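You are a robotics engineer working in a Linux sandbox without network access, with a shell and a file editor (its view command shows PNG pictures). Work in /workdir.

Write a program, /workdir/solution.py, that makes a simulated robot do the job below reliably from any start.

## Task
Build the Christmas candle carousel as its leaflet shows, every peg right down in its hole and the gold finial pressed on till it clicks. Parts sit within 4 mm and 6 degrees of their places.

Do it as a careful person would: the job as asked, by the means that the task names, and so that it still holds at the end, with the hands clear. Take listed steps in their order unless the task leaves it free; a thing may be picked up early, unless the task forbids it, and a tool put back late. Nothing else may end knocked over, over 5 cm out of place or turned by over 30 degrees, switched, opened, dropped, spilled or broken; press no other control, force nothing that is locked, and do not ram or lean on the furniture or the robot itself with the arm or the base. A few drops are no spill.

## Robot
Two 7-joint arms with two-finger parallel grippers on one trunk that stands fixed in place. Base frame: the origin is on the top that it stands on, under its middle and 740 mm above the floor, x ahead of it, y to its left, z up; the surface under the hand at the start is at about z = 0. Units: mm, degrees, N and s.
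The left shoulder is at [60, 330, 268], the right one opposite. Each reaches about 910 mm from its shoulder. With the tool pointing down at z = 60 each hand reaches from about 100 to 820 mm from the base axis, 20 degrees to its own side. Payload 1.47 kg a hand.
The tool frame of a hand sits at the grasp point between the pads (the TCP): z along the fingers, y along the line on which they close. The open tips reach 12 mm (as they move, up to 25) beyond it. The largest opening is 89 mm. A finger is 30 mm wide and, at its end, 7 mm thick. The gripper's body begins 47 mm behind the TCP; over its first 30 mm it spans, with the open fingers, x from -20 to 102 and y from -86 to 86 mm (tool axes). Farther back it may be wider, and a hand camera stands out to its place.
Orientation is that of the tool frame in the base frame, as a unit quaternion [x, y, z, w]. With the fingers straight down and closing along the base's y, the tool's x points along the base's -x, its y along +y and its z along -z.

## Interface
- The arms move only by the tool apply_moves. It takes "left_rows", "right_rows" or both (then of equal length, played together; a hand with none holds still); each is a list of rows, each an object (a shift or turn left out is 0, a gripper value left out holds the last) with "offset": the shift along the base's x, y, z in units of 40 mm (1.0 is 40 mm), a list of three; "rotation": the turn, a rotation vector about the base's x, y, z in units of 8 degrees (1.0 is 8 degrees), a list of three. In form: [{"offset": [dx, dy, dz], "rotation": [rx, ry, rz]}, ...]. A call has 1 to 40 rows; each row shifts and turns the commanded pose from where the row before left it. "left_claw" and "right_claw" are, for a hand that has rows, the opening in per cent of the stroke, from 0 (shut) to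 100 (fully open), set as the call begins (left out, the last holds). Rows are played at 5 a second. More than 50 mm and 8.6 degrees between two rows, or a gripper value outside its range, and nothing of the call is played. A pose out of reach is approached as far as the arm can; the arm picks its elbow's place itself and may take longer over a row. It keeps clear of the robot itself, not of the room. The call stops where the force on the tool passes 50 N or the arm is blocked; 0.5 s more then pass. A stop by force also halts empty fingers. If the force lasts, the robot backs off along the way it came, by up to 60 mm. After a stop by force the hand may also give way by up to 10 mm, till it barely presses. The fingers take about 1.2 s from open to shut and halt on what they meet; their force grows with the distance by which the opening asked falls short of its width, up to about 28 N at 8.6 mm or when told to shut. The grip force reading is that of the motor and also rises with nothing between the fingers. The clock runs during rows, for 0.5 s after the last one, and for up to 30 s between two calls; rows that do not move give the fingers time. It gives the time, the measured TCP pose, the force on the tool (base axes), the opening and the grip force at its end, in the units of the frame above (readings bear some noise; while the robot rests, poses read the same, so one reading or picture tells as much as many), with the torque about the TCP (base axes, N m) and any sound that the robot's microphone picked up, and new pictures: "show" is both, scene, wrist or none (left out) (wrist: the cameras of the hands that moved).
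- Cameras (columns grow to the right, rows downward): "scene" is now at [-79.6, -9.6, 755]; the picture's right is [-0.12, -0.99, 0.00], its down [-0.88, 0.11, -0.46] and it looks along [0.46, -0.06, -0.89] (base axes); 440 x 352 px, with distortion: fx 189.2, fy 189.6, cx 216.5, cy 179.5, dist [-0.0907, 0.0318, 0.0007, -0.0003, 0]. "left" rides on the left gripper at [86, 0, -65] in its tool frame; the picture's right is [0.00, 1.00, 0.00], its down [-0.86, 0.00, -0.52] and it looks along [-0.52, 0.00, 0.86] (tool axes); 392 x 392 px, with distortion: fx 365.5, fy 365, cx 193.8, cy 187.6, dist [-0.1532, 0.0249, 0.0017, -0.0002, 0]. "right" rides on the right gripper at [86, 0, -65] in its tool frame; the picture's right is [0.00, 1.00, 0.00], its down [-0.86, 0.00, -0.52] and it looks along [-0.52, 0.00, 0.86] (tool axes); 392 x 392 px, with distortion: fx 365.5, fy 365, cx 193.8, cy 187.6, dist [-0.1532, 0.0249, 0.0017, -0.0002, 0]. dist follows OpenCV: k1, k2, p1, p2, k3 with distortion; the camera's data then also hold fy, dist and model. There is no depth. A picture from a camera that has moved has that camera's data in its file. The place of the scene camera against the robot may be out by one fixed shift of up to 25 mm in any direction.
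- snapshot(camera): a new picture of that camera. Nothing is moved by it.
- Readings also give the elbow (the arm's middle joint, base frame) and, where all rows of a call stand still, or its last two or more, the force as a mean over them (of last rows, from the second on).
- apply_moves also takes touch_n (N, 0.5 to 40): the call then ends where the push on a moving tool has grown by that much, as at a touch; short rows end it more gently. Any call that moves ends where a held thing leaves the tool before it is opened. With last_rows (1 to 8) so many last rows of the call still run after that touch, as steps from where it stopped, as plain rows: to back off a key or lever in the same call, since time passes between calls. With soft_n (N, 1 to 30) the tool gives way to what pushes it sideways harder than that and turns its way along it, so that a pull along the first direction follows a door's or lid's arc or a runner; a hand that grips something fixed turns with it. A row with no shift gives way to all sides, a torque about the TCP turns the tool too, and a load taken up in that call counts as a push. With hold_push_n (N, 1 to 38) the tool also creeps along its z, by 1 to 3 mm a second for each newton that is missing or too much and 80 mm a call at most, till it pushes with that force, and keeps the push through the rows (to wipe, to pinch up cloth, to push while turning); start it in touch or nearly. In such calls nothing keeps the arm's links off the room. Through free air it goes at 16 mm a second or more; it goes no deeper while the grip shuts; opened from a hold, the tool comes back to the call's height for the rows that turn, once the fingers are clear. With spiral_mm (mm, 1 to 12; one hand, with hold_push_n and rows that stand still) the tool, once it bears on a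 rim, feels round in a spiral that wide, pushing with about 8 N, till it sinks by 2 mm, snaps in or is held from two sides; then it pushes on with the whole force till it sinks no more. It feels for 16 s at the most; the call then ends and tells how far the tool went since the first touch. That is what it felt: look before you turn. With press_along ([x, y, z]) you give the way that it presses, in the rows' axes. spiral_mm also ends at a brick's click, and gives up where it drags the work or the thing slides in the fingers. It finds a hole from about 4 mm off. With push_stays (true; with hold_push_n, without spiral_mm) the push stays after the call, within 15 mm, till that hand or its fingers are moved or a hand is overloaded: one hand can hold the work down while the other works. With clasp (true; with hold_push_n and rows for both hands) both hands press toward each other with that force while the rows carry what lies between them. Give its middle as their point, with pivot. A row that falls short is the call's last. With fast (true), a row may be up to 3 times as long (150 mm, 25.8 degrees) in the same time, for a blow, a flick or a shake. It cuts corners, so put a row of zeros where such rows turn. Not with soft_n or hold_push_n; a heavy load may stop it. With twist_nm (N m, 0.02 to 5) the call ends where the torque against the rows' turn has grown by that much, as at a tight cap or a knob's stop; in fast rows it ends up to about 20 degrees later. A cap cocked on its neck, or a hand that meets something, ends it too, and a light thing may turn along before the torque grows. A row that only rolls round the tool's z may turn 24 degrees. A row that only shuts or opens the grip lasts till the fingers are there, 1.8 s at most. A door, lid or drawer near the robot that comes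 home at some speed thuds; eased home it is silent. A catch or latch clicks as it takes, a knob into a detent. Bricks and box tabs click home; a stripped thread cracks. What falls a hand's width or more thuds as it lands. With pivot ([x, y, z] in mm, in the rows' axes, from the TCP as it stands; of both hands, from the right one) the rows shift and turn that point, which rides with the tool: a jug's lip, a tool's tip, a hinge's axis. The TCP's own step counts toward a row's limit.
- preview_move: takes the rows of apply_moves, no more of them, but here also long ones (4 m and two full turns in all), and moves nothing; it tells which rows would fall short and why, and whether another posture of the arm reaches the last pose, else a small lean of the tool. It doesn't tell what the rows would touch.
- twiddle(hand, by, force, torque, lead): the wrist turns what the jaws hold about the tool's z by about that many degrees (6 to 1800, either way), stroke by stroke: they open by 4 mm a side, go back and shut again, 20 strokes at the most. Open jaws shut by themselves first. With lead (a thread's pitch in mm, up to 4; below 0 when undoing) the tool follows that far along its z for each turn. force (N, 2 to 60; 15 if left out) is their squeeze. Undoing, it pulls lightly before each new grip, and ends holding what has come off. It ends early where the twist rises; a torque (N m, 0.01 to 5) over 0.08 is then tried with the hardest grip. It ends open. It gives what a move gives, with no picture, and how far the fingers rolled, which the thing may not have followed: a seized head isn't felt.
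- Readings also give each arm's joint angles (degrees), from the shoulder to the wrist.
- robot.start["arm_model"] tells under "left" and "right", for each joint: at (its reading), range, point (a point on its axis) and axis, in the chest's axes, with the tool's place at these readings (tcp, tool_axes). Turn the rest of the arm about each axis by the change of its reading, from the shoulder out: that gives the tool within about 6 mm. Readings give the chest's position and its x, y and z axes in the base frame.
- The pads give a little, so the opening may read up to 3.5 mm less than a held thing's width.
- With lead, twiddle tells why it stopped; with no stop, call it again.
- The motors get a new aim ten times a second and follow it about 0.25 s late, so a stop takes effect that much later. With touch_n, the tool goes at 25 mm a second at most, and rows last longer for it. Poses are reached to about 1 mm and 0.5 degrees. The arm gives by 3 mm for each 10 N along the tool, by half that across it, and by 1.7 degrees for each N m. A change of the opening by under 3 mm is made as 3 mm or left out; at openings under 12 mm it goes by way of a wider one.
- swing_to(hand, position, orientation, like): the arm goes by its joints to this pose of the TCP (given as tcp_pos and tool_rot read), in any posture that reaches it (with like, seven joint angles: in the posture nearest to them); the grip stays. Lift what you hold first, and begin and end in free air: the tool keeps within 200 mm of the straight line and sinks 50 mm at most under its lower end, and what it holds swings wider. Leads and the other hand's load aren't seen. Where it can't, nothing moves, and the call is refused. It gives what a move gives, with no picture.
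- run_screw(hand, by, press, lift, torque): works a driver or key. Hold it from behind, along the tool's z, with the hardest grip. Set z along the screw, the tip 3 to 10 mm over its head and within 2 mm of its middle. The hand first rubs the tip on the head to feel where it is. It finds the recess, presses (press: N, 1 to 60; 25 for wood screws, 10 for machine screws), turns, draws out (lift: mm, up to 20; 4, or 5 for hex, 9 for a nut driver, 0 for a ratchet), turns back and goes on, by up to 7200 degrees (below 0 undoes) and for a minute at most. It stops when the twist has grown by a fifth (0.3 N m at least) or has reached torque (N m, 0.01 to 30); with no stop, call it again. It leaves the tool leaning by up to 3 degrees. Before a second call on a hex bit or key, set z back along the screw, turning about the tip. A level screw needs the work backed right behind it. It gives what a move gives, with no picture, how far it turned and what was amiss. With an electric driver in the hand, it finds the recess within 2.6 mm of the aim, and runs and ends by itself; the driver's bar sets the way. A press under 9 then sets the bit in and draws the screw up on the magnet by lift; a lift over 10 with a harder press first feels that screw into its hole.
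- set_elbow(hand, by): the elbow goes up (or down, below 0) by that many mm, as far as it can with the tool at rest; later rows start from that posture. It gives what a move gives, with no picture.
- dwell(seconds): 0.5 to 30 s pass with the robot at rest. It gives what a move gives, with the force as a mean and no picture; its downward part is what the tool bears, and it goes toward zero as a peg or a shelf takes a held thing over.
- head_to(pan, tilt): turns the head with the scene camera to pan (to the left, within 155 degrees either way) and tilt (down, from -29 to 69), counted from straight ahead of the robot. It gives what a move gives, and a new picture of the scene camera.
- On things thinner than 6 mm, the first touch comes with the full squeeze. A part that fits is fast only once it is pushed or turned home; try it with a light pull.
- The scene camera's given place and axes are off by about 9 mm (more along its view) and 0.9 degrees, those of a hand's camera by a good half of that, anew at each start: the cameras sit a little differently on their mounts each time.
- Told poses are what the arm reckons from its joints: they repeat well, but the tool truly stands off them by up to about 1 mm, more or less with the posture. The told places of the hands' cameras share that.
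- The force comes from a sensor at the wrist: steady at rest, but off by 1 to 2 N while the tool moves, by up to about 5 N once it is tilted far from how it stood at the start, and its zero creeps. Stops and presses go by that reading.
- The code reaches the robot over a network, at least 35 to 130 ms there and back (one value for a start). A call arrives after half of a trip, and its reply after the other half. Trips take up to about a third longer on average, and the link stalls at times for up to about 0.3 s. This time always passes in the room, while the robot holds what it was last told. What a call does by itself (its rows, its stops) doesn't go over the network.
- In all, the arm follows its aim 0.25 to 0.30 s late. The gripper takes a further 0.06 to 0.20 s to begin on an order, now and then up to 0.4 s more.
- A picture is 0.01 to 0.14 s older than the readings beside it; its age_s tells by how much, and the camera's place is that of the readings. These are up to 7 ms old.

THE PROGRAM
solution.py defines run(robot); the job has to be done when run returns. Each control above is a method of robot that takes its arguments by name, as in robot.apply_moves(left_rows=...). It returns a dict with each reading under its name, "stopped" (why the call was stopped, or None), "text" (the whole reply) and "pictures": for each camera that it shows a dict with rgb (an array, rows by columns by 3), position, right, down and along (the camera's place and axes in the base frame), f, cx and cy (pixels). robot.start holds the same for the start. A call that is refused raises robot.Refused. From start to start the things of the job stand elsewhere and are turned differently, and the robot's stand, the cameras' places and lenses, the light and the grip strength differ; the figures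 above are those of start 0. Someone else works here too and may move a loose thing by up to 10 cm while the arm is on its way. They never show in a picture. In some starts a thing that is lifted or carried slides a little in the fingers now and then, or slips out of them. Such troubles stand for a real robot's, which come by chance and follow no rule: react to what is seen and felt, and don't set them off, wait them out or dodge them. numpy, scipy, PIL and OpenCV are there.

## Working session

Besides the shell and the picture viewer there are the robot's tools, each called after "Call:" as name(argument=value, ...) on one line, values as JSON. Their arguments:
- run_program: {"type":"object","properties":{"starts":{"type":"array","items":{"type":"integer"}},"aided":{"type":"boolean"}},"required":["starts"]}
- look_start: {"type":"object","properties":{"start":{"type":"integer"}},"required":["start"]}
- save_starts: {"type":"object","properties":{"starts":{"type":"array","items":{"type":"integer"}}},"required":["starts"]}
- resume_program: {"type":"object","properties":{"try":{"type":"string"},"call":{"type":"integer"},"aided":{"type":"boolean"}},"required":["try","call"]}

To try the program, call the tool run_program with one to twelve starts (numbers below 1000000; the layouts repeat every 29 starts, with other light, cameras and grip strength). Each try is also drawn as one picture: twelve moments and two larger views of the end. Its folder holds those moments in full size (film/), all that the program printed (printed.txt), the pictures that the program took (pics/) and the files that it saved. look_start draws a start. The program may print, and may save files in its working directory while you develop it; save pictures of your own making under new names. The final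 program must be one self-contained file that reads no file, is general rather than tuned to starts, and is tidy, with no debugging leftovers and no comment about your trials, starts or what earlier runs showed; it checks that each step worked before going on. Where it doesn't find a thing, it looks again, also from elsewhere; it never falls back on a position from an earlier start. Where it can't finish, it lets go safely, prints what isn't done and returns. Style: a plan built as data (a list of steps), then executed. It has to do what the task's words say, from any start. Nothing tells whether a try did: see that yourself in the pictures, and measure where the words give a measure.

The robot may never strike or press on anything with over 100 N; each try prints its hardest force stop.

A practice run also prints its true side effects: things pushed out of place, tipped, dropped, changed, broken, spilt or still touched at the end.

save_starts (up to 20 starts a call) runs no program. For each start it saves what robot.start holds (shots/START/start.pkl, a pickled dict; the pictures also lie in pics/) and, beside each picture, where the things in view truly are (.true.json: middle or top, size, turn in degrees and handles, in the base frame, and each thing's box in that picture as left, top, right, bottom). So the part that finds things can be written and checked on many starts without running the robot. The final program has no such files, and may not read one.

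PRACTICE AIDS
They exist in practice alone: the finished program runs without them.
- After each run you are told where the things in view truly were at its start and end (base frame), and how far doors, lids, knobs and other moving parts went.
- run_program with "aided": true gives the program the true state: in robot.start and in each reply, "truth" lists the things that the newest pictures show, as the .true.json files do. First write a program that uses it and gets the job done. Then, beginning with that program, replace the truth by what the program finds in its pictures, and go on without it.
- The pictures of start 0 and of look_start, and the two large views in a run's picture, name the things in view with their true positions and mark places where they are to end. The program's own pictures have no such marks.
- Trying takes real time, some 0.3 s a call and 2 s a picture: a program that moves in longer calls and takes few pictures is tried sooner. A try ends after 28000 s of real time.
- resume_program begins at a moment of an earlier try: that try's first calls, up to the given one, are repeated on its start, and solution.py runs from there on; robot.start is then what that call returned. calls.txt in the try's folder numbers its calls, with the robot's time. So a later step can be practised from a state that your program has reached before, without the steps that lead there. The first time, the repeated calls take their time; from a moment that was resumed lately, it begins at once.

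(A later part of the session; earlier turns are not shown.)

```bash
cd /workdir; wc -l src/*.py; cat src/10_math.py src/20_shapes.py
```

```text
   94 src/10_math.py
  262 src/20_shapes.py
  246 src/30_vision.py
  192 src/35_finding.py
  101 src/50_chain.py
  122 src/60_arm.py
  128 src/65_space.py
  149 src/70_grasps.py
 1294 total
"""Builds the candle carousel in the order of its leaflet.

Poses are 4x4 matrices in the base frame; lengths are in mm and angles in degrees.
"""
from dataclasses import dataclass, field
from functools import cached_property, lru_cache
from itertools import product

import cv2
import numpy as np
from scipy.optimize import least_squares
from scipy.spatial import ConvexHull, cKDTree
from scipy.spatial.transform import Rotation

HANDS = ("left", "right")
OTHER = {"left": "right", "right": "left"}
SIDE = {"left": 1.0, "right": -1.0}
UP = np.array([0.0, 0.0, 1.0])
inv = np.linalg.inv
norm = np.linalg.norm


# ---------------------------------------------------------------- poses

def pose(position=(0, 0, 0), axes=None):
    result = np.eye(4)
    result[:3, 3] = position
    if axes is not None:
        result[:3, :3] = axes
    return result


def shift(x=0.0, y=0.0, z=0.0):
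    return pose((x, y, z))


def turn(axis, degrees):
    i, j = {"x": (1, 2), "y": (2, 0), "z": (0, 1)}[axis]
    c, s = np.cos(np.radians(degrees)), np.sin(np.radians(degrees))
    result = np.eye(4)
    result[[i, i, j, j], [i, j, i, j]] = c, -s, s, c
    return result


def motion(six):
    """The pose of a shift and a rotation vector."""
    return pose(six[:3], Rotation.from_rotvec(six[3:6], degrees=True).as_matrix())


def rotvec(axes):
    return Rotation.from_matrix(axes[:3, :3]).as_rotvec(degrees=True)


def moved(frame, points):
    return np.asarray(points, float) @ frame[:3, :3].T + frame[:3, 3]


def apart(a, b):
    """Distance and angle between two poses."""
    cosine = ((a[:3, :3] * b[:3, :3]).sum() - 1) / 2
    return norm(a[:3, 3] - b[:3, 3]), np.degrees(np.arccos(np.clip(cosine, -1, 1)))


def angle_between(a, b):
    return np.degrees(np.arccos(np.clip(unit(a) @ unit(b), -1, 1)))


def unit(vectors):
    return vectors / (norm(vectors, axis=-1, keepdims=True) + 1e-12)


def wrap(degrees, period=360):
    return (degrees + period / 2) % period - period / 2


def bearing(vector):
    return np.degrees(np.arctan2(vector[1], vector[0]))


def polar(radius, degrees):
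    return radius * np.array([np.cos(np.radians(degrees)), np.sin(np.radians(degrees))])


def line(start, end, step=45.0, step_angle=8.0):
    """Poses in even steps from start (left out) to end."""
    distance, angle = apart(start, end)
    count = int(max(1, np.ceil(distance / step), np.ceil(angle / step_angle)))
    whole = np.r_[end[:3, 3] - start[:3, 3], rotvec(end @ inv(start))]
    return [nudged(start, whole * k / count) for k in range(1, count + 1)]


def nudged(frame, six):
    """The frame shifted, and turned about its own origin, in the axes that it is given in."""
    return pose(frame[:3, 3] + six[:3], motion(six)[:3, :3] @ frame[:3, :3])


# ---------------------------------------------------------------- shapes

def circle(radius, centre=(0, 0), corners=24):
    angles = np.arange(corners) * 2 * np.pi / corners
    return centre + radius * np.c_[np.cos(angles), np.sin(angles)]


def oblong(x0, x1, y0, y1):
    return np.array([(x0, y0), (x1, y0), (x1, y1), (x0, y1)], float)


def rounded(centres, radius):
    points = np.vstack([circle(radius, centre) for centre in centres])
    return points[ConvexHull(points).vertices]


def prism(flat, *levels):
    return np.vstack([np.c_[flat, np.full(len(flat), float(z))] for z in levels])


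def box(x0, x1, y0, y1, z0, z1):
    return prism(oblong(x0, x1, y0, y1), z0, z1)


def lathe(*profile, corners=24):
    """A convex body of revolution from (height, radius) pairs."""
    return np.vstack([prism(circle(radius, corners=corners), z) for z, radius in profile])


class Solid:
    """A convex piece of a thing."""

    def __init__(self, colour, points):
        hull = ConvexHull(points)
        self.colour = colour
        self.points = points[hull.vertices]
        self.triangles = points[hull.simplices]
        self.planes = np.unique(hull.equations.round(4), axis=0)
        self.bounds = np.array([points.min(0), points.max(0)])
        self.centre = self.bounds.mean(0)
        self.radius = norm(points - self.centre, axis=1).max()

    def surface(self, step):
        """Points all over the surface, about a step apart."""
        found = [self.points]
        for a, b, c in self.triangles:
            u, v = (np.linspace(0, 1, int(2 * norm(end - a) / step) + 2) for end in (b, c))
            u, v = (grid.reshape(-1, 1) for grid in np.meshgrid(u, v))
            found.append(a + u * (b - a) + np.minimum(v, 1 - u) * (c - a))
        found = np.vstack(found)
        found = found[np.argsort(-norm((found - self.centre) / np.ptp(self.bounds, axis=0), axis=1))]
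        return found[np.unique(np.round(found / step), axis=0, return_index=True)[1]]

    def depth_of(self, points):
        """How far the points lie outside; below zero inside."""
        return (points @ self.planes[:, :3].T + self.planes[:, 3]).max(1)

    def crossed(self, eye, points):
        """Which of the sight lines from the eye to the points pass through the piece."""
        start = self.planes[:, :3] @ eye + self.planes[:, 3] + 0.25
        rate = (points - eye) @ self.planes[:, :3].T + 1e-9
        at = -start / rate
        return np.where(rate < 0, at, 0).max(1) < np.where(rate > 0, at, 1).min(1)


@dataclass(eq=False)
class Mark:
    """A flat closed line on a face: the rim of a hole, or else of the face."""
    flat: np.ndarray
    level: float
    hole: bool = True
    facing: int = 1


class Shape:
    """A kind of thing, upright with its foot at the origin. It repeats every period degrees (0: round)."""

    def __init__(self, name, period, solids, marks=(), step=4.0):
        self.name, self.period, self.solids, self.marks, self.step = name, period, solids, marks, step
        self.colour = solids[0].colour
        self.points = np.vstack([solid.points for solid in solids])
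        self.splits = np.cumsum([len(solid.points) for solid in solids])[:-1]
        self.centre = (self.points.min(0) + self.points.max(0)) / 2
        self.radius = norm(self.points - self.centre, axis=1).max()

    @cached_property
    def cloud(self):
        return np.vstack([solid.surface(self.step) for solid in self.solids])

    def standing(self, attitude):
        """The attitude, raised till the shape just touches the plane z = 0."""
        return shift(z=-moved(attitude, self.points)[:, 2].min()) @ attitude

    def resting(self, attitude, weight=None):
        """The pose on the plane z = 0 on the face that lies under the weight in this attitude."""
        planes = ConvexHull(self.points).equations
        weight = self.centre if weight is None else np.array(weight)
        down = planes[np.argmax(planes[:, :3] @ attitude[2, :3] / (planes[:, :3] @ weight + planes[:, 3])), :3]
        settle = Rotation.align_vectors([-UP], [attitude[:3, :3] @ down])[0]
        return self.standing(pose(axes=settle.as_matrix()) @ attitude)


@dataclass(eq=False)
class Thing:
    shape: Shape
    pose: np.ndarray
    home: object = None
    merit: float = 0.0

    @property
    def centre(self):
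        return moved(self.pose, self.shape.centre)

    @property
    def cloud(self):
        return moved(self.pose, self.shape.cloud)

    @property
    def deck(self):
        """The height of the top of its main body."""
        return self.pose[2, 3] + self.shape.solids[0].bounds[1, 2]


PILLAR_HOLES = [polar(78, 90 + 120 * k) for k in range(3)]
CANDLE_CUPS = [polar(86, 30 + 120 * k) for k in range(3)]
FIGURE_HOLES = [polar(37.1, 30 + 120 * k) for k in range(3)]
VANE_HOLES = [turn("z", 60 * k) @ shift(21, 0, 24) for k in range(6)]
RACK_HOLES = [(-23, 54 * k - 135) for k in range(6)]
SQUARE = oblong(-4.5, 4.5, -4.5, 4.5)
HEXAGON = rounded([polar(98.6, 30 + 60 * k) for k in range(6)], 12.4)
TRIANGLE = rounded(PILLAR_HOLES, 14.7)
BLADE = np.vstack([[(31.5, 7.2), (31.5, -7.2)], rounded([(92, -15.4), (92, 15.4)], 8)])
PEG = Solid("wood", lathe((0, 3), (2, 3.7), (10, 3.7)))


def block(name, top, height, holes):
    marks = [Mark(top, height, hole=False)] + [Mark(hole, height) for hole in holes]
    return Shape(name, 360, [Solid("pine", prism(top, 0, height))], marks, step=6)


BASE = Shape(
    "base", 120,
    [Solid("walnut", prism(HEXAGON, 0, 26)),
     Solid("gold", lathe((26, 16), (30, 16))), Solid("gold", lathe((30, 4.5), (38.5, 4.5), (41, 2.5)))],
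    [Mark(HEXAGON, 26, hole=False)] + [Mark(circle(5.7, hole), 26) for hole in PILLAR_HOLES]
    + [Mark(circle(7.9, cup), 26.6) for cup in CANDLE_CUPS]
    + [Mark(circle(16.5, cup, 36), 26.6, hole=False) for cup in CANDLE_CUPS], step=6)
TURNTABLE = Shape(
    "turntable", 120,
    [Solid("wood", lathe((0, 55), (11.7, 55), corners=48)), Solid("wood", lathe((11.7, 13), (34, 13)))],
    [Mark(circle(55, corners=48), 11.7, hole=False), Mark(circle(13), 34, hole=False), Mark(circle(8.1), 34)]
    + [Mark(circle(4.2, hole), 11.7) for hole in FIGURE_HOLES] + [Mark(circle(6), 0, facing=-1)])
TREE = Shape(
    "fir tree", 0,
    [Solid("green", lathe((15.6, 13.9), (26, 13.8), (34, 8.7))), Solid("green", lathe((34, 11.9), (46.7, 6.3))),
     Solid("green", lathe((46.7, 8.9), (64, 0.6))), Solid("green", lathe((10, 7.7), (15.6, 7.7))), PEG])
TOADSTOOL = Shape(
    "toadstool", 0,
    [Solid("red", lathe((29.7, 14.7), (37, 14.7), (42, 13), (46, 10.5), (48.8, 5.6), (50, 1))),
     Solid("white", lathe((10, 8.9), (29.7, 6.9))), PEG])
PILLAR = Shape(
    "pillar", 0,
    [Solid("red", lathe((32, 7.7), (108, 7.7))),
     Solid("red", lathe((12.8, 8.7), (26.6, 8.7), (30, 6.5))), Solid("red", lathe((30, 6.5), (32, 8.8), (38, 7.5))),
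     Solid("red", lathe((111, 6.5), (115.4, 8.7), (128.5, 8.7))), Solid("red", lathe((103, 7.5), (108.7, 8.8), (111, 6.5))),
     Solid("red", lathe((0, 2.1), (4.6, 4.5), (12.8, 4.5))), Solid("red", lathe((128.5, 4.8), (138, 4.8), (143, 1.9)))])
CANDLE = Shape("candle", 0, [Solid("white", lathe((0, 5), (2.5, 7), (72, 7), (80, 1.9)))])
CROWN = Shape(
    "crown", 120,
    [Solid("walnut", prism(TRIANGLE, 0, 9.8)), Solid("walnut", lathe((9.8, 14.8), (26, 14.8)))],
    [Mark(TRIANGLE, 9.8, hole=False), Mark(circle(14.8), 26, hole=False), Mark(circle(8.7), 26)]
    + [Mark(circle(5.8, hole), 9.8) for hole in PILLAR_HOLES]
    + [Mark(circle(6.5, hole), 0, facing=-1) for hole in PILLAR_HOLES + [(0, 0)]], step=5)
SPINDLE = Shape(
    "spindle", 0,
    [Solid("wood", lathe((0, 3), (4.4, 5.9), (144.3, 5.9))), Solid("wood", lathe((144.3, 3.9), (175, 3.9), (178, 2.2)))])
HUB = Shape(
    "hub", 60, [Solid("red", lathe((0, 28.9), (24, 28.9), corners=36))],
    [Mark(circle(28.9, corners=36), 24, hole=False), Mark(circle(4.6), 24), Mark(circle(5.5), 0, facing=-1)]
    + [Mark(moved(hole, prism(SQUARE, 0))[:, :2], 24) for hole in VANE_HOLES])
FINIAL = Shape(
    "finial", 0,
    [Solid("gold", lathe((16, 4.1), (19, 8.4), (22.5, 10.1), (26, 10.4), (30, 9.2), (33.5, 6.5), (37.5, 2.1))),
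     Solid("gold", lathe((0, 8.2), (11, 8.2), (16, 4.1))), Solid("gold", lathe((37.5, 2.1), (46.6, 0.7)))], step=3)
VANE = Shape(
    "vane", 360,
    [Solid("wood", moved(shift(z=9.3) @ turn("x", 28), prism(BLADE, -1.1, 1.1))),
     Solid("wood", box(-6.2, 31.5, -6, 6, 0, 13.2)), Solid("wood", box(-4, 4, -4, 4, -17.5, 0))], step=3)
STAND = block("stand", rounded(oblong(-151, 151, -46, 46), 4), 20, [circle(5, (x, -26)) for x in (-125, -75, -25)])
RACK = block("vane rack", rounded(oblong(-32, 32, -151, 151), 4), 25.6, [SQUARE + hole for hole in RACK_HOLES])
LEAFLET = Shape(
    "leaflet", 360,
    [Solid("paper", np.array([(x, y, z) for x, z in ((0, 0), (106, 290), (180, 0)) for y in (-210.0, 210.0)]))], step=10)
POST = Shape(
    "post", 360,
    [Solid("black", lathe((0, 50), (85, 50))), Solid("black", box(-130, 72, -32, 32, 80, 100)),
     Solid("black", np.vstack([prism(circle(26, (-10, 0)), 95), prism(circle(26, (-160, 0)), 720)])),
     Solid("black", box(-200, -50, -70, 70, 700, 860))], step=12)
COLUMN = Shape("column", 0, [Solid("white", lathe((0, 57), (240, 57))), Solid("white", lathe((0, 70), (18, 70)))], step=10)
BEYOND = Shape("what lies beyond the mat", 360, [Solid("black", box(0, 150, -900, 900, 0, 300))], step=25)

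STORED = {PILLAR: (STAND, [shift(x, 26, 7.2) for x in (-105, -35, 35)]),
          CANDLE: (STAND, [shift(x, -26, 6) for x in (25, 75, 125)]),
          SPINDLE: (STAND, [shift(105, 26, 6)]),
          VANE: (RACK, [shift(*hole, 26) for hole in RACK_HOLES])}


# ---------------------------------------------------------------- the gripper, in its tool frame

STROKE = 89.0
DOWN = turn("y", 180)
CAMERA = shift(86.5, 0, -64.5) @ turn("y", -31.1) @ turn("z", 90)


def fingertip(opening):
    """How far the tips reach beyond the TCP; the fingers ride on swinging links."""
    return np.sqrt(55 ** 2 - (opening / 2 - 10) ** 2) - 30


def finger_boxes(opening):
    """Pad and backing of both fingers, each as its lowest and highest corner."""
    half, tip = opening / 2, fingertip(opening)
    one = np.array([[(-16, half, tip - 40), (16, half + 6.5, tip)],
                    [(-10, half + 6.5, tip - 54), (10, half + 14, tip - 8)]])
    return np.vstack([one, np.sort(one * (1, -1, 1), axis=1)])


def gripper_boxes(narrow, wide):
    """The room that the gripper takes while its opening goes from narrow to wide."""
    ends = np.array([finger_boxes(narrow), finger_boxes(wide)])
    half, tip = wide / 2, fingertip(narrow)
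    links = np.array([[(-15, narrow / 2 + 3, -80), (15, half + 22, tip - 40)],
                      [(-12, half + 22, -80), (12, half + 34, tip - 50)],
                      [(-8, half + 34, -90), (8, 56 + 0.36 * wide, tip - 58)]])
    body = np.array([[(-29, -53, -85), (29, 53, -47)], [(-38, -52, -155), (38, 52, -85)],
                     [(77, -16, -99), (110, 16, -64)], [(38, -8, -126), (84, 8, -86)]])
    return np.vstack([np.stack([ends[:, :, 0].min(0), ends[:, :, 1].max(0)], axis=1),
                      links, np.sort(links * (1, -1, 1), axis=1), body])


@lru_cache(maxsize=None)
def fingers(opening):
    return Shape("fingers", 360, [Solid("black", box(*corners.T.ravel())) for corners in finger_boxes(opening)], step=20)


@lru_cache(maxsize=None)
def gripper(opening):
    solids = [Solid("black", box(*corners.T.ravel())) for corners in gripper_boxes(opening, opening)]
    return Shape("gripper", 360, solids, step=12)


def box_corners(boxes):
    return np.array([corner for low, high in boxes for corner in product(*zip(low, high))])


def box_distance(boxes, points):
    """Distance of each point from each box, as boxes by points; below zero inside."""
    beyond = np.abs(points - boxes.mean(1)[:, None]) - (boxes[:, 1] - boxes[:, 0])[:, None] / 2
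    outside = np.maximum(beyond, 0)
    return np.sqrt(np.einsum("bpi,bpi->bp", outside, outside)) + np.minimum(beyond.max(2), 0)
```

```bash
cd /workdir; cat src/30_vision.py src/35_finding.py
```

```text
# ---------------------------------------------------------------- pictures

OPPONENT = np.array([(0.3, 0.3, 0.3), (1.0, -1.0, 0.0), (0.0, 0.7, -0.7)], np.float32)


class Camera:
    """A pinhole camera at a told pose. The mount corrects that pose; the things in front ride with the hand."""

    def __init__(self, told, mount=np.eye(4), in_front=(), focal=365.0, size=(392, 392)):
        self.told, self.mount, self.in_front = told, mount, list(in_front)
        self.focal, self.size, self.middle = focal, np.array(size), np.array(size) / 2
        self.valid = np.pad(np.ones(self.size[::-1] - 2, bool), 1)

    @property
    def pose(self):
        return self.told @ self.mount

    def pixels(self, points, frame=np.eye(4)):
        seen = moved(inv(self.pose) @ frame, points)
        return seen[..., :2] / np.maximum(seen[..., 2:], 5) * self.focal + self.middle

    def point_at(self, pixel, height):
        """Where the sight line through a pixel meets a level plane."""
        camera = self.pose
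        ray = camera[:3, :3] @ np.r_[(pixel - self.middle) / self.focal, 1]
        return camera[:3, 3] + ray * (height - camera[2, 3]) / min(ray[2], -0.05)

    def scale_at(self, point):
        """Pixels for each mm."""
        return self.focal / max(moved(inv(self.pose), point)[2], 40)

    def shows(self, points, things):
        """Which points lie in the picture and are hidden by none of the things."""
        camera = self.pose
        column, row = np.clip(self.pixels(points).round().astype(int), 0, self.size - 1).T
        shown = self.valid[row, column] & ((points - camera[:3, 3]) @ camera[:3, 2] > 30)
        rays = unit(points - camera[:3, 3])
        for thing in [*things, *self.in_front]:
            towards = thing.centre - camera[:3, 3]
            near = np.flatnonzero(shown & (towards @ towards - (rays @ towards) ** 2 < thing.shape.radius ** 2))
            if len(near):
                inside = inv(thing.pose)
                eye, ends = moved(inside, camera[:3, 3]), moved(inside, points[near])
                for solid in thing.shape.solids:
                    shown[near[solid.crossed(eye, ends)]] = False
        return shown

    def silhouettes(self, shape, frame):
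        """For each solid, which of its points make its outline, and their pixels."""
        found = []
        for flat in np.split(self.pixels(shape.points, frame), shape.splits):
            corners = cv2.convexHull(flat.astype(np.float32), returnPoints=False)[:, 0]
            found.append((corners, flat[corners]))
        return found


class View(Camera):
    """A picture, straightened to that of a pinhole camera."""

    def __init__(self, picture, mount, in_front=(), tint=None):
        rgb = np.asarray(picture["rgb"], np.float32)
        axes = Rotation.from_matrix(np.array([picture[key] for key in ("right", "down", "along")]).T).as_matrix()
        super().__init__(pose(picture["position"], axes), mount, in_front, picture["f"], np.add(rgb.shape[1::-1], 48))
        lens = np.array([(self.focal, 0, picture["cx"]), (0, picture.get("fy", self.focal), picture["cy"]), (0, 0, 1)])
        pinhole = np.array([(self.focal, 0, self.middle[0]), (0, self.focal, self.middle[1]), (0, 0, 1)])
        columns, rows = cv2.initUndistortRectifyMap(
            lens, np.array(picture.get("dist", np.zeros(5)), float), None, pinhole, self.size, cv2.CV_32FC1)
        self.image = cv2.remap(rgb, columns, rows, cv2.INTER_CUBIC, borderMode=cv2.BORDER_REPLICATE)
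        self.valid &= (columns > 3) & (columns < rgb.shape[1] - 4) & (rows > 3) & (rows < rgb.shape[0] - 4)
        self.tint = mat_tint(self) if tint is None else tint


def sampled(image, pixels):
    pixels = np.float32(pixels)
    return cv2.remap(image, pixels[..., 0], pixels[..., 1], cv2.INTER_LINEAR, borderMode=cv2.BORDER_REPLICATE)


def outward(loop):
    """The outward normals of a closed line's sides."""
    sides = np.roll(loop, -1, axis=0) - loop
    normals = unit(sides[:, ::-1] * (1, -1))
    return normals * np.sign((normals * (loop - loop.mean(0))).sum())


def along_loop(view, frame, loop, spacing):
    """Points of a closed line at even steps in the picture, and its outward normals there."""
    flat = view.pixels(loop, frame)
    lengths = norm(np.roll(flat, -1, axis=0) - flat, axis=1) + 1e-9
    starts = np.r_[0, np.cumsum(lengths)]
    count = int(np.clip(starts[-1] / spacing, 8, 160))
    at = (np.arange(count) + 0.5) * starts[-1] / count
    side = np.searchsorted(starts, at) - 1
    share = ((at - starts[side]) / lengths[side])[:, None]
    return moved(frame, loop[side] * (1 - share) + np.roll(loop, -1, axis=0)[side] * share), outward(flat)[side]


def outline(view, shape, frame, others):
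    """Where the picture should show edges of the thing: points in space and normals in the picture."""
    points, normals = [], []
    eye = moved(inv(frame), view.pose[:3, 3])
    for mark in shape.marks:
        if (eye[2] - mark.level) * mark.facing > 0.2 * norm(eye):
            at, away = along_loop(view, frame, prism(mark.flat, mark.level), 1.5 if mark.hole else 3.0)
            points.append(at)
            normals.append(-away if mark.hole else away)
    marked = cKDTree(view.pixels(np.vstack(points))) if points else None
    silhouettes = view.silhouettes(shape, frame)
    sides = [(outward(flat), flat) for _, flat in silhouettes]
    for solid, (corners, _) in zip(shape.solids, silhouettes):
        at, away = along_loop(view, frame, solid.points[corners], 2.5)
        flat = view.pixels(at)
        keep = marked.query(flat)[0] > 4 if marked else np.ones(len(at), bool)
        for neighbour, (facing, corner) in zip(shape.solids, sides):
            if neighbour is not solid and neighbour.colour == solid.colour:
                keep &= ((flat + away) @ facing.T - (facing * corner).sum(1)).max(1) > 0.5
        points.append(at[keep])
        normals.append(away[keep])
    points, normals = np.vstack(points), np.vstack(normals)
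    keep = view.shows(points, [Thing(shape, frame), *others])
    return points[keep], normals[keep]


class Trace:
    """A thing's outline in a camera, and by how many pixels it moves as the thing moves about the hinge."""

    def __init__(self, camera, thing, others, hinge):
        points, self.normals = outline(camera, thing.shape, thing.pose, others)
        seen = moved(inv(camera.pose), points)
        pull = np.c_[self.normals, -(self.normals * seen[:, :2]).sum(1) / seen[:, 2]] * camera.focal / seen[:, 2:]
        pull = pull @ camera.pose[:3, :3].T @ hinge[:3, :3]
        self.pixels, self.count = camera.pixels(points), len(points)
        self.slope = np.c_[pull, np.radians(np.cross(moved(inv(hinge), points), pull)), np.ones(self.count)]
        self.slack = 0.7 + 0.25 * camera.focal / seen[:, 2]
        self.weight = 60 / max(self.count, 60)


class Edges(Trace):
    """The edges that a picture has across the outline, as far out as the thing's spread may carry it."""

    def __init__(self, view, thing, others, hinge, spread, least):
        super().__init__(view, thing, others, hinge)
        if self.count < 8:
            return
        self.reach = np.ceil(np.clip(2.2 * norm(self.slope[:, :6] * spread, axis=1).max(), least, 60))
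        steps = np.arange(-self.reach - 1, self.reach + 1.1, 0.5)
        across = self.pixels[:, None] + self.normals[:, None] * steps[:, None]
        tangents = (self.normals[:, ::-1] * (1, -1))[:, None]
        before, middle, after = (sampled(view.image, across + k * tangents) @ OPPONENT.T for k in (-1, 0, 1))
        mean = (before + middle + after) / 3
        step, sideways = norm(mean[:, 4:] - mean[:, :-4], axis=2), norm((after - before)[:, 2:-2], axis=2)
        peak = np.pad((step[:, 1:-1] > step[:, :-2]) & (step[:, 1:-1] >= step[:, 2:]), ((0, 0), (1, 1)))
        self.merit = peak * step ** 2 / (step ** 2 + sideways ** 2 + 5.0 ** 2)
        lower, higher = np.roll(step, 1, axis=1), np.roll(step, -1, axis=1)
        self.offset = steps[2:-2] + peak * 0.25 * (lower - higher) / np.minimum(lower - 2 * step + higher, -1e-6)
        self.weight = min(1.0, 60 / self.count)

    def votes(self, changes, blur):
        """How much edge the outline would lie on after each of these small changes of the pose."""
        width = 2 * blur
        spread = cv2.GaussianBlur(np.float32(self.merit), (int(3 * width) * 2 + 1, 1), width) * 2.5 * width
        index = np.clip(np.round(2 * (changes @ self.slope[:, :6].T + self.reach)), 0, 4 * self.reach).astype(int)
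        return np.minimum(spread, 1)[np.arange(self.count), index].sum(1) * self.weight

    def nearest(self, change, width):
        """For each point, the likeliest edge's offset and how well it agrees."""
        miss = (self.offset - (self.slope @ change)[:, None]) / (width * self.slack[:, None])
        agreement = self.merit * np.exp(-0.5 * miss ** 2)
        best = np.arange(self.count), agreement.argmax(1)
        return self.offset[best], agreement[best]


def correction(things, views, spread, others, hinge):
    """The common motion that lays the outlines of the things best on the pictures' edges.

    The spread tells how far they may shift along and turn about the axes of the hinge.
    """
    others = [other for other in others if other not in things]
    spread, total, result = np.array(spread, float), np.zeros(7), np.eye(4)
    stiffness = np.diag(1 / np.r_[spread, 0.3] ** 2)
    for share, width in ((1.0, 2.0), (0.0, 1.5), (0.0, 1.0)):
        pivot = hinge @ shift(*total[:3])
        group = [Thing(thing.shape, result @ thing.pose) for thing in things]
        seen = [Edges(view, one, others + [rest for rest in group if rest is not one], pivot, share * spread, 4 * width)
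                for view in views for one in group]
        seen = [edges for edges in seen if edges.count >= 8]
        if not seen:
            break
        change = np.r_[likeliest(seen, spread) if share else np.zeros(6), total[6]]
        total[6] = 0
        for _ in range(4):
            left, right = stiffness.copy(), -stiffness @ total
            for edges in seen:
                offset, agreement = edges.nearest(change, width)
                weighted = edges.slope.T * agreement * edges.weight / edges.slack ** 2
                left, right = left + weighted @ edges.slope, right + weighted @ offset
            change = np.linalg.solve(left, right)
        total += change
        result = pivot @ motion(change) @ inv(pivot) @ result
    return result


def likeliest(seen, spread):
    """The change within the spread that gathers the most votes, by sampling ever nearer to the best ones."""
    best, chance = np.zeros((1, 6)), np.random.default_rng(0)
    for scatter in (1.0, 0.4, 0.2):
        tries = np.vstack([best, chance.choice(best, 400) + chance.normal(size=(400, 6)) * spread * scatter])
        votes = sum(edges.votes(tries, max(1.0, edges.reach * scatter / 10)) for edges in seen)
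        best = tries[np.argsort(0.3 * ((tries / spread) ** 2).sum(1) - votes)[:8]]
    return best[0]


def fitted(thing, views, spread, others=(), hinge=None):
    return correction([thing], views, spread, others, pose(thing.centre) if hinge is None else hinge) @ thing.pose


def edge_support(view, thing, others):
    """The share of the outline that lies on edges, and how many of its points are in sight."""
    edges = Edges(view, thing, [other for other in others if other is not thing], thing.pose, np.zeros(6), 4)
    return (edges.nearest(np.zeros(7), 1.0)[1].mean(), edges.count) if edges.count >= 8 else (0.0, 0)


def nearest_twin(shape, frame, reference):
    """Of the poses in which the shape looks the same, the one that is turned most like the reference."""
    relative = inv(frame) @ reference
    spin = bearing((relative[0, 0] + relative[1, 1], relative[1, 0] - relative[0, 1]))
    return frame @ turn("z", spin - wrap(spin, shape.period) if shape.period else spin)


def mount_from(views, sightings):
    """The camera mount by which the sightings of the base, one in each view, agree; and what they still miss by."""
    marks = prism(np.vstack([PILLAR_HOLES, CANDLE_CUPS, [(0, 0)]]), 26)
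    sightings = [nearest_twin(BASE, sighting, sightings[0]) for sighting in sightings]
    seen = [(view, view.pixels(marks, at), view.shows(moved(at, marks), [])) for view, at in zip(views, sightings)]
    level = shift(*sightings[0][:2, 3]) @ turn("z", bearing(sightings[0][:, 0]))
    doubt = np.array([8, 8, 8, 1, 1, 1, 30, 30, 0.1, 0.1, 0.1, 10]) / 0.4

    def misses(unknown):
        mount, base = motion(unknown[:6]), nudged(level, unknown[6:])
        off = [(view.pixels(marks, view.pose @ inv(view.told @ mount) @ base) - pixels)[shown].ravel()
               for view, pixels, shown in seen]
        return np.concatenate(off + [unknown / doubt])

    solved = least_squares(misses, np.zeros(12), loss="soft_l1")
    return motion(solved.x[:6]), np.median(np.abs(solved.fun))


# ---------------------------------------------------------------- finding things

# Ranges of log(red / green) and log(green / blue), counted from the mat's own.
COLOURS = {"walnut": ((0.2, 0.6), (-0.1, 0.22)), "wood": ((0.21, 0.5), (0.11, 0.55)),
           "pine": ((0.17, 0.38), (0.05, 0.3)), "red": ((0.6, 3.0), (-0.4, 0.4)),
           "gold": ((0.12, 0.8), (0.36, 3.0)), "green": ((-3.0, -0.2), (0.12, 3.0)),
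           "white": ((0.08, 0.3), (-0.08, 0.18)), "paper": ((0.07, 0.9), (-0.15, 0.5))}
LIKELY, SURE = 0.38, 0.5


def chroma(view):
    logs = np.log(np.maximum(cv2.GaussianBlur(view.image, (0, 0), 0.8), 0) + 4)
    return logs[..., :2] - logs[..., 1:]


def mat_tint(view):
    """The commonest greenish colour of the picture."""
    colours = chroma(view)[view.valid]
    counts, reds, blues = np.histogram2d(*colours.T, bins=30, range=((-0.32, -0.02), (0.0, 0.3)))
    row, column = np.unravel_index(cv2.GaussianBlur(counts, (0, 0), 1).argmax(), counts.shape)
    return np.median(colours[norm(colours - (reds[row], blues[column]), axis=1) < 0.05], axis=0)


@lru_cache(maxsize=48)
def coloured(view, colour):
    """From 0 to 1, how surely each pixel has the colour."""
    low, high = np.array(COLOURS[colour], np.float32).T
    relative = chroma(view) - view.tint
    inside = np.minimum(relative - low, high - relative).min(2)
    return np.float32(np.clip(0.5 + inside / 0.06, 0, 1) * (view.image.max(2) > 25))


def stencil(view, things, grown=0):
    mask = np.zeros(view.valid.shape, np.uint8)
    for thing in things:
        if moved(inv(view.pose), thing.centre)[2] > 30:
            for _, flat in view.silhouettes(thing.shape, thing.pose):
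                cv2.fillConvexPoly(mask, flat.round().astype(np.int32), 1)
    return cv2.dilate(mask, np.ones((2 * grown + 1,) * 2)) > 0


def likeness(thing, views, others):
    """From 0 to 1, how well edges and colours in the views bear out that the thing is at its pose."""
    others = [other for other in others if other is not thing]
    body = thing.shape.solids[0]
    core = moved(thing.pose, body.centre + np.vstack([(body.points - body.centre) * share for share in (0.4, 0.75)]))
    total = weight = 0.0
    for view in views:
        edges, count = edge_support(view, thing, others)
        if count:
            shown = core[view.shows(core, others)]
            colour = sampled(coloured(view, body.colour), view.pixels(shown)[None]).mean() if len(shown) else 0.5
            total, weight = total + count * edges * min(1.0, 0.2 + 1.2 * colour), weight + count
    return total / max(weight, 20)


@lru_cache(maxsize=None)
def rests(shape):
    """The ways in which a shape comes to lie on a level top, with its middle over the origin."""
    if shape is VANE:
        found = [shape.resting(turn("x", roll), (42, 0, 7)) for roll in (-30, -85, 150)] + [shape.standing(np.eye(4))]
    elif shape in (PILLAR, CANDLE, SPINDLE):
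        found = [shape.resting(turn("y", 90))]
    elif shape in (TREE, TOADSTOOL, FINIAL):
        found = [np.eye(4), shape.resting(turn("y", 90))]
    else:
        found = [np.eye(4)]
    return [shift(*-moved(rest, shape.centre)[:2]) @ rest for rest in found]


def template(view, shape, frame, zoom, half):
    """A pattern that answers to the shape's edges in one layer and to its colour in the other."""
    middle = view.pixels(shape.centre, frame)
    mask = np.zeros((4 * half + 2,) * 2, np.uint8)
    for _, flat in view.silhouettes(shape, frame):
        cv2.fillConvexPoly(mask, np.int32(((flat - middle) * zoom + half + 0.25) * 32), 255, shift=4)
    mask = np.float32(cv2.resize(mask, None, fx=0.5, fy=0.5, interpolation=cv2.INTER_AREA)) / 255
    return np.dstack([mask / (np.hypot(*np.gradient(mask)).sum() + 1), 0.5 * mask / (mask.sum() + 1)])


def proposals(view, shape, height, allowed):
    """Resting poses at this height that match the allowed part of the picture, each with its merit."""
    member = coloured(view, shape.colour) * (allowed & view.valid)
    size = shape.radius * view.scale_at(view.point_at(view.middle, height))
    zoom = min(1.0, 24 / size)
    small = cv2.warpAffine(cv2.GaussianBlur(np.dstack([member * view.image.max(2), member]), (0, 0), 0.9 / zoom),
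                           np.array([(zoom, 0, 0), (0, zoom, 0)]), np.int32(view.size * zoom))
    down, right = np.gradient(small[..., 0])
    strength = np.hypot(down, right) + 6
    small[..., 0] = -np.gradient(down / strength, axis=0) - np.gradient(right / strength, axis=1)
    spots = np.argwhere(small[..., 1] > 0.5)[:, ::-1]
    cells, found = spots // 64 @ (1, 100), []
    for cell in np.unique(cells):
        group = spots[cells == cell]
        for rest in rests(shape) if len(group) > 5 else ():
            level = height + moved(rest, shape.centre)[2]
            place = view.point_at(group.mean(0) / zoom, level)
            half = int(min(1.3 * shape.radius * view.scale_at(place) * zoom, 70)) + 2
            low, high = group.min(0), group.max(0) + 2 * half + 1
            window = np.pad(small, ((half, half), (half, half), (0, 0)))[low[1]:high[1], low[0]:high[0]]
            for yaw in np.arange(0, max(shape.period if rest[2, 2] > 0.999 else 360, 1), 10):
                attitude = turn("z", yaw) @ rest
                pattern = template(view, shape, shift(*place[:2], height) @ attitude, zoom, half)
                _, merit, _, at = cv2.minMaxLoc(cv2.matchTemplate(window, pattern, cv2.TM_CCORR))
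                found.append((merit, shift(*view.point_at((low + at) / zoom, level)[:2], height) @ attitude))
    return found


def distinct(shape, ranked, count):
    """The best few poses that differ from each other, and no more than four at one place."""
    chosen = []
    for _, frame in sorted(ranked, key=lambda entry: -entry[0]):
        new = Thing(shape, frame)
        close = [old for old in chosen if norm(old.centre - new.centre) < 0.3 * shape.radius + 10]
        if len(close) < 4 and all(apart(nearest_twin(shape, frame, old.pose), old.pose)[1] > 15 for old in close):
            chosen.append(new)
            if len(chosen) == count:
                break
    return chosen


def overlapping(one, other):
    if norm(one.centre - other.centre) > one.shape.radius + other.shape.radius:
        return False
    points = moved(inv(other.pose), one.cloud[::3])
    depth = np.min([solid.depth_of(points) for solid in other.shape.solids], axis=0)
    return (depth < (6 if one.shape is other.shape else -3)).mean() > 0.35


def candidates(shape, views, known, count, within, supports=()):
    """Fitted guesses at things of a shape that lie on the mat or on the supports, at places that pass the test."""
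    ranked = []
    for view, support in product(views, [None, *supports]):
        below = [support, support.home] if support else []
        allowed = ~stencil(view, [thing for thing in known if thing not in below] + view.in_front, 2)
        if support:
            allowed &= stencil(view, [support], int(shape.radius * view.scale_at(support.centre)))
        ranked += [entry for entry in proposals(view, shape, support.deck if support else 0.0, allowed)
                   if entry[0] > 0.4 and within(moved(entry[1], shape.centre))]
    things = distinct(shape, ranked, count)
    for thing in things:
        for share in (1.0, 1.0, 0.4):
            thing.pose = fitted(thing, views, share * looseness(thing, 2 + 0.05 * shape.radius), known)
    return things


def looseness(thing, sideways):
    """How far a loose thing may be from its pose: what stands on its foot neither tilts nor rises."""
    lean = 0.5 if thing.pose[2, 2] > 0.998 and thing.shape is not VANE else 6
    return np.array([sideways, sideways, min(lean, sideways), lean, lean, 5])


def best_spin(thing, views, known):
    """The pose of a round or many-sided thing, turned so that its holes fit."""
    tries = [Thing(thing.shape, thing.pose @ turn("z", spin)) for spin in range(0, thing.shape.period, 12)]
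    others = [other for other in known if other is not thing]
    for one in tries:
        one.pose = fitted(one, views, (1, 1, 0.3, 0.3, 0.3, 5), others, one.pose)
    return max(tries, key=lambda one: likeness(one, views, others)).pose


def best_of(things, views, known, count):
    """The guesses that the views bear out best and that leave each other room."""
    found = []
    for thing in things:
        thing.merit = likeness(thing, views, known)
    for thing in sorted(things, key=lambda one: -one.merit):
        if len(found) < count and thing.merit > LIKELY and not any(overlapping(thing, old) for old in known + found):
            if thing.shape in (BASE, TURNTABLE, HUB):
                thing.pose = best_spin(thing, views, known)
            found.append(thing)
    return found


def holder_with_contents(shape, views, known, within):
    """A holder and the things that stand in its holes. They tell which block it is and which way round it stands."""
    blocks = sorted(candidates(shape, views, known, 12, within), key=lambda one: -likeness(one, views, known))
    ways = []
    for place, half_turn in product(distinct(shape, [(-k, one.pose) for k, one in enumerate(blocks)], 4), (0, 180)):
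        holder = Thing(shape, place.pose @ turn("z", half_turn))
        holder.pose = fitted(holder, views, (4, 4, 0.3, 0.3, 0.3, 1), known)
        things = [Thing(kind, holder.pose @ hole, holder)
                  for kind, (where, holes) in STORED.items() if where is shape for hole in holes]
        for thing in things:
            thing.pose = fitted(thing, views, (1.5, 1.5, 0.3, 1, 1, 3), known + [holder], thing.pose)
        things = [thing for thing in best_of(things, views, known + [holder], len(things)) if thing.merit > SURE]
        holder.merit = likeness(holder, views, known + things)
        if holder.merit > LIKELY:
            ways.append([holder] + things)
    return max(ways, key=lambda way: sum(thing.merit for thing in way), default=[])
```

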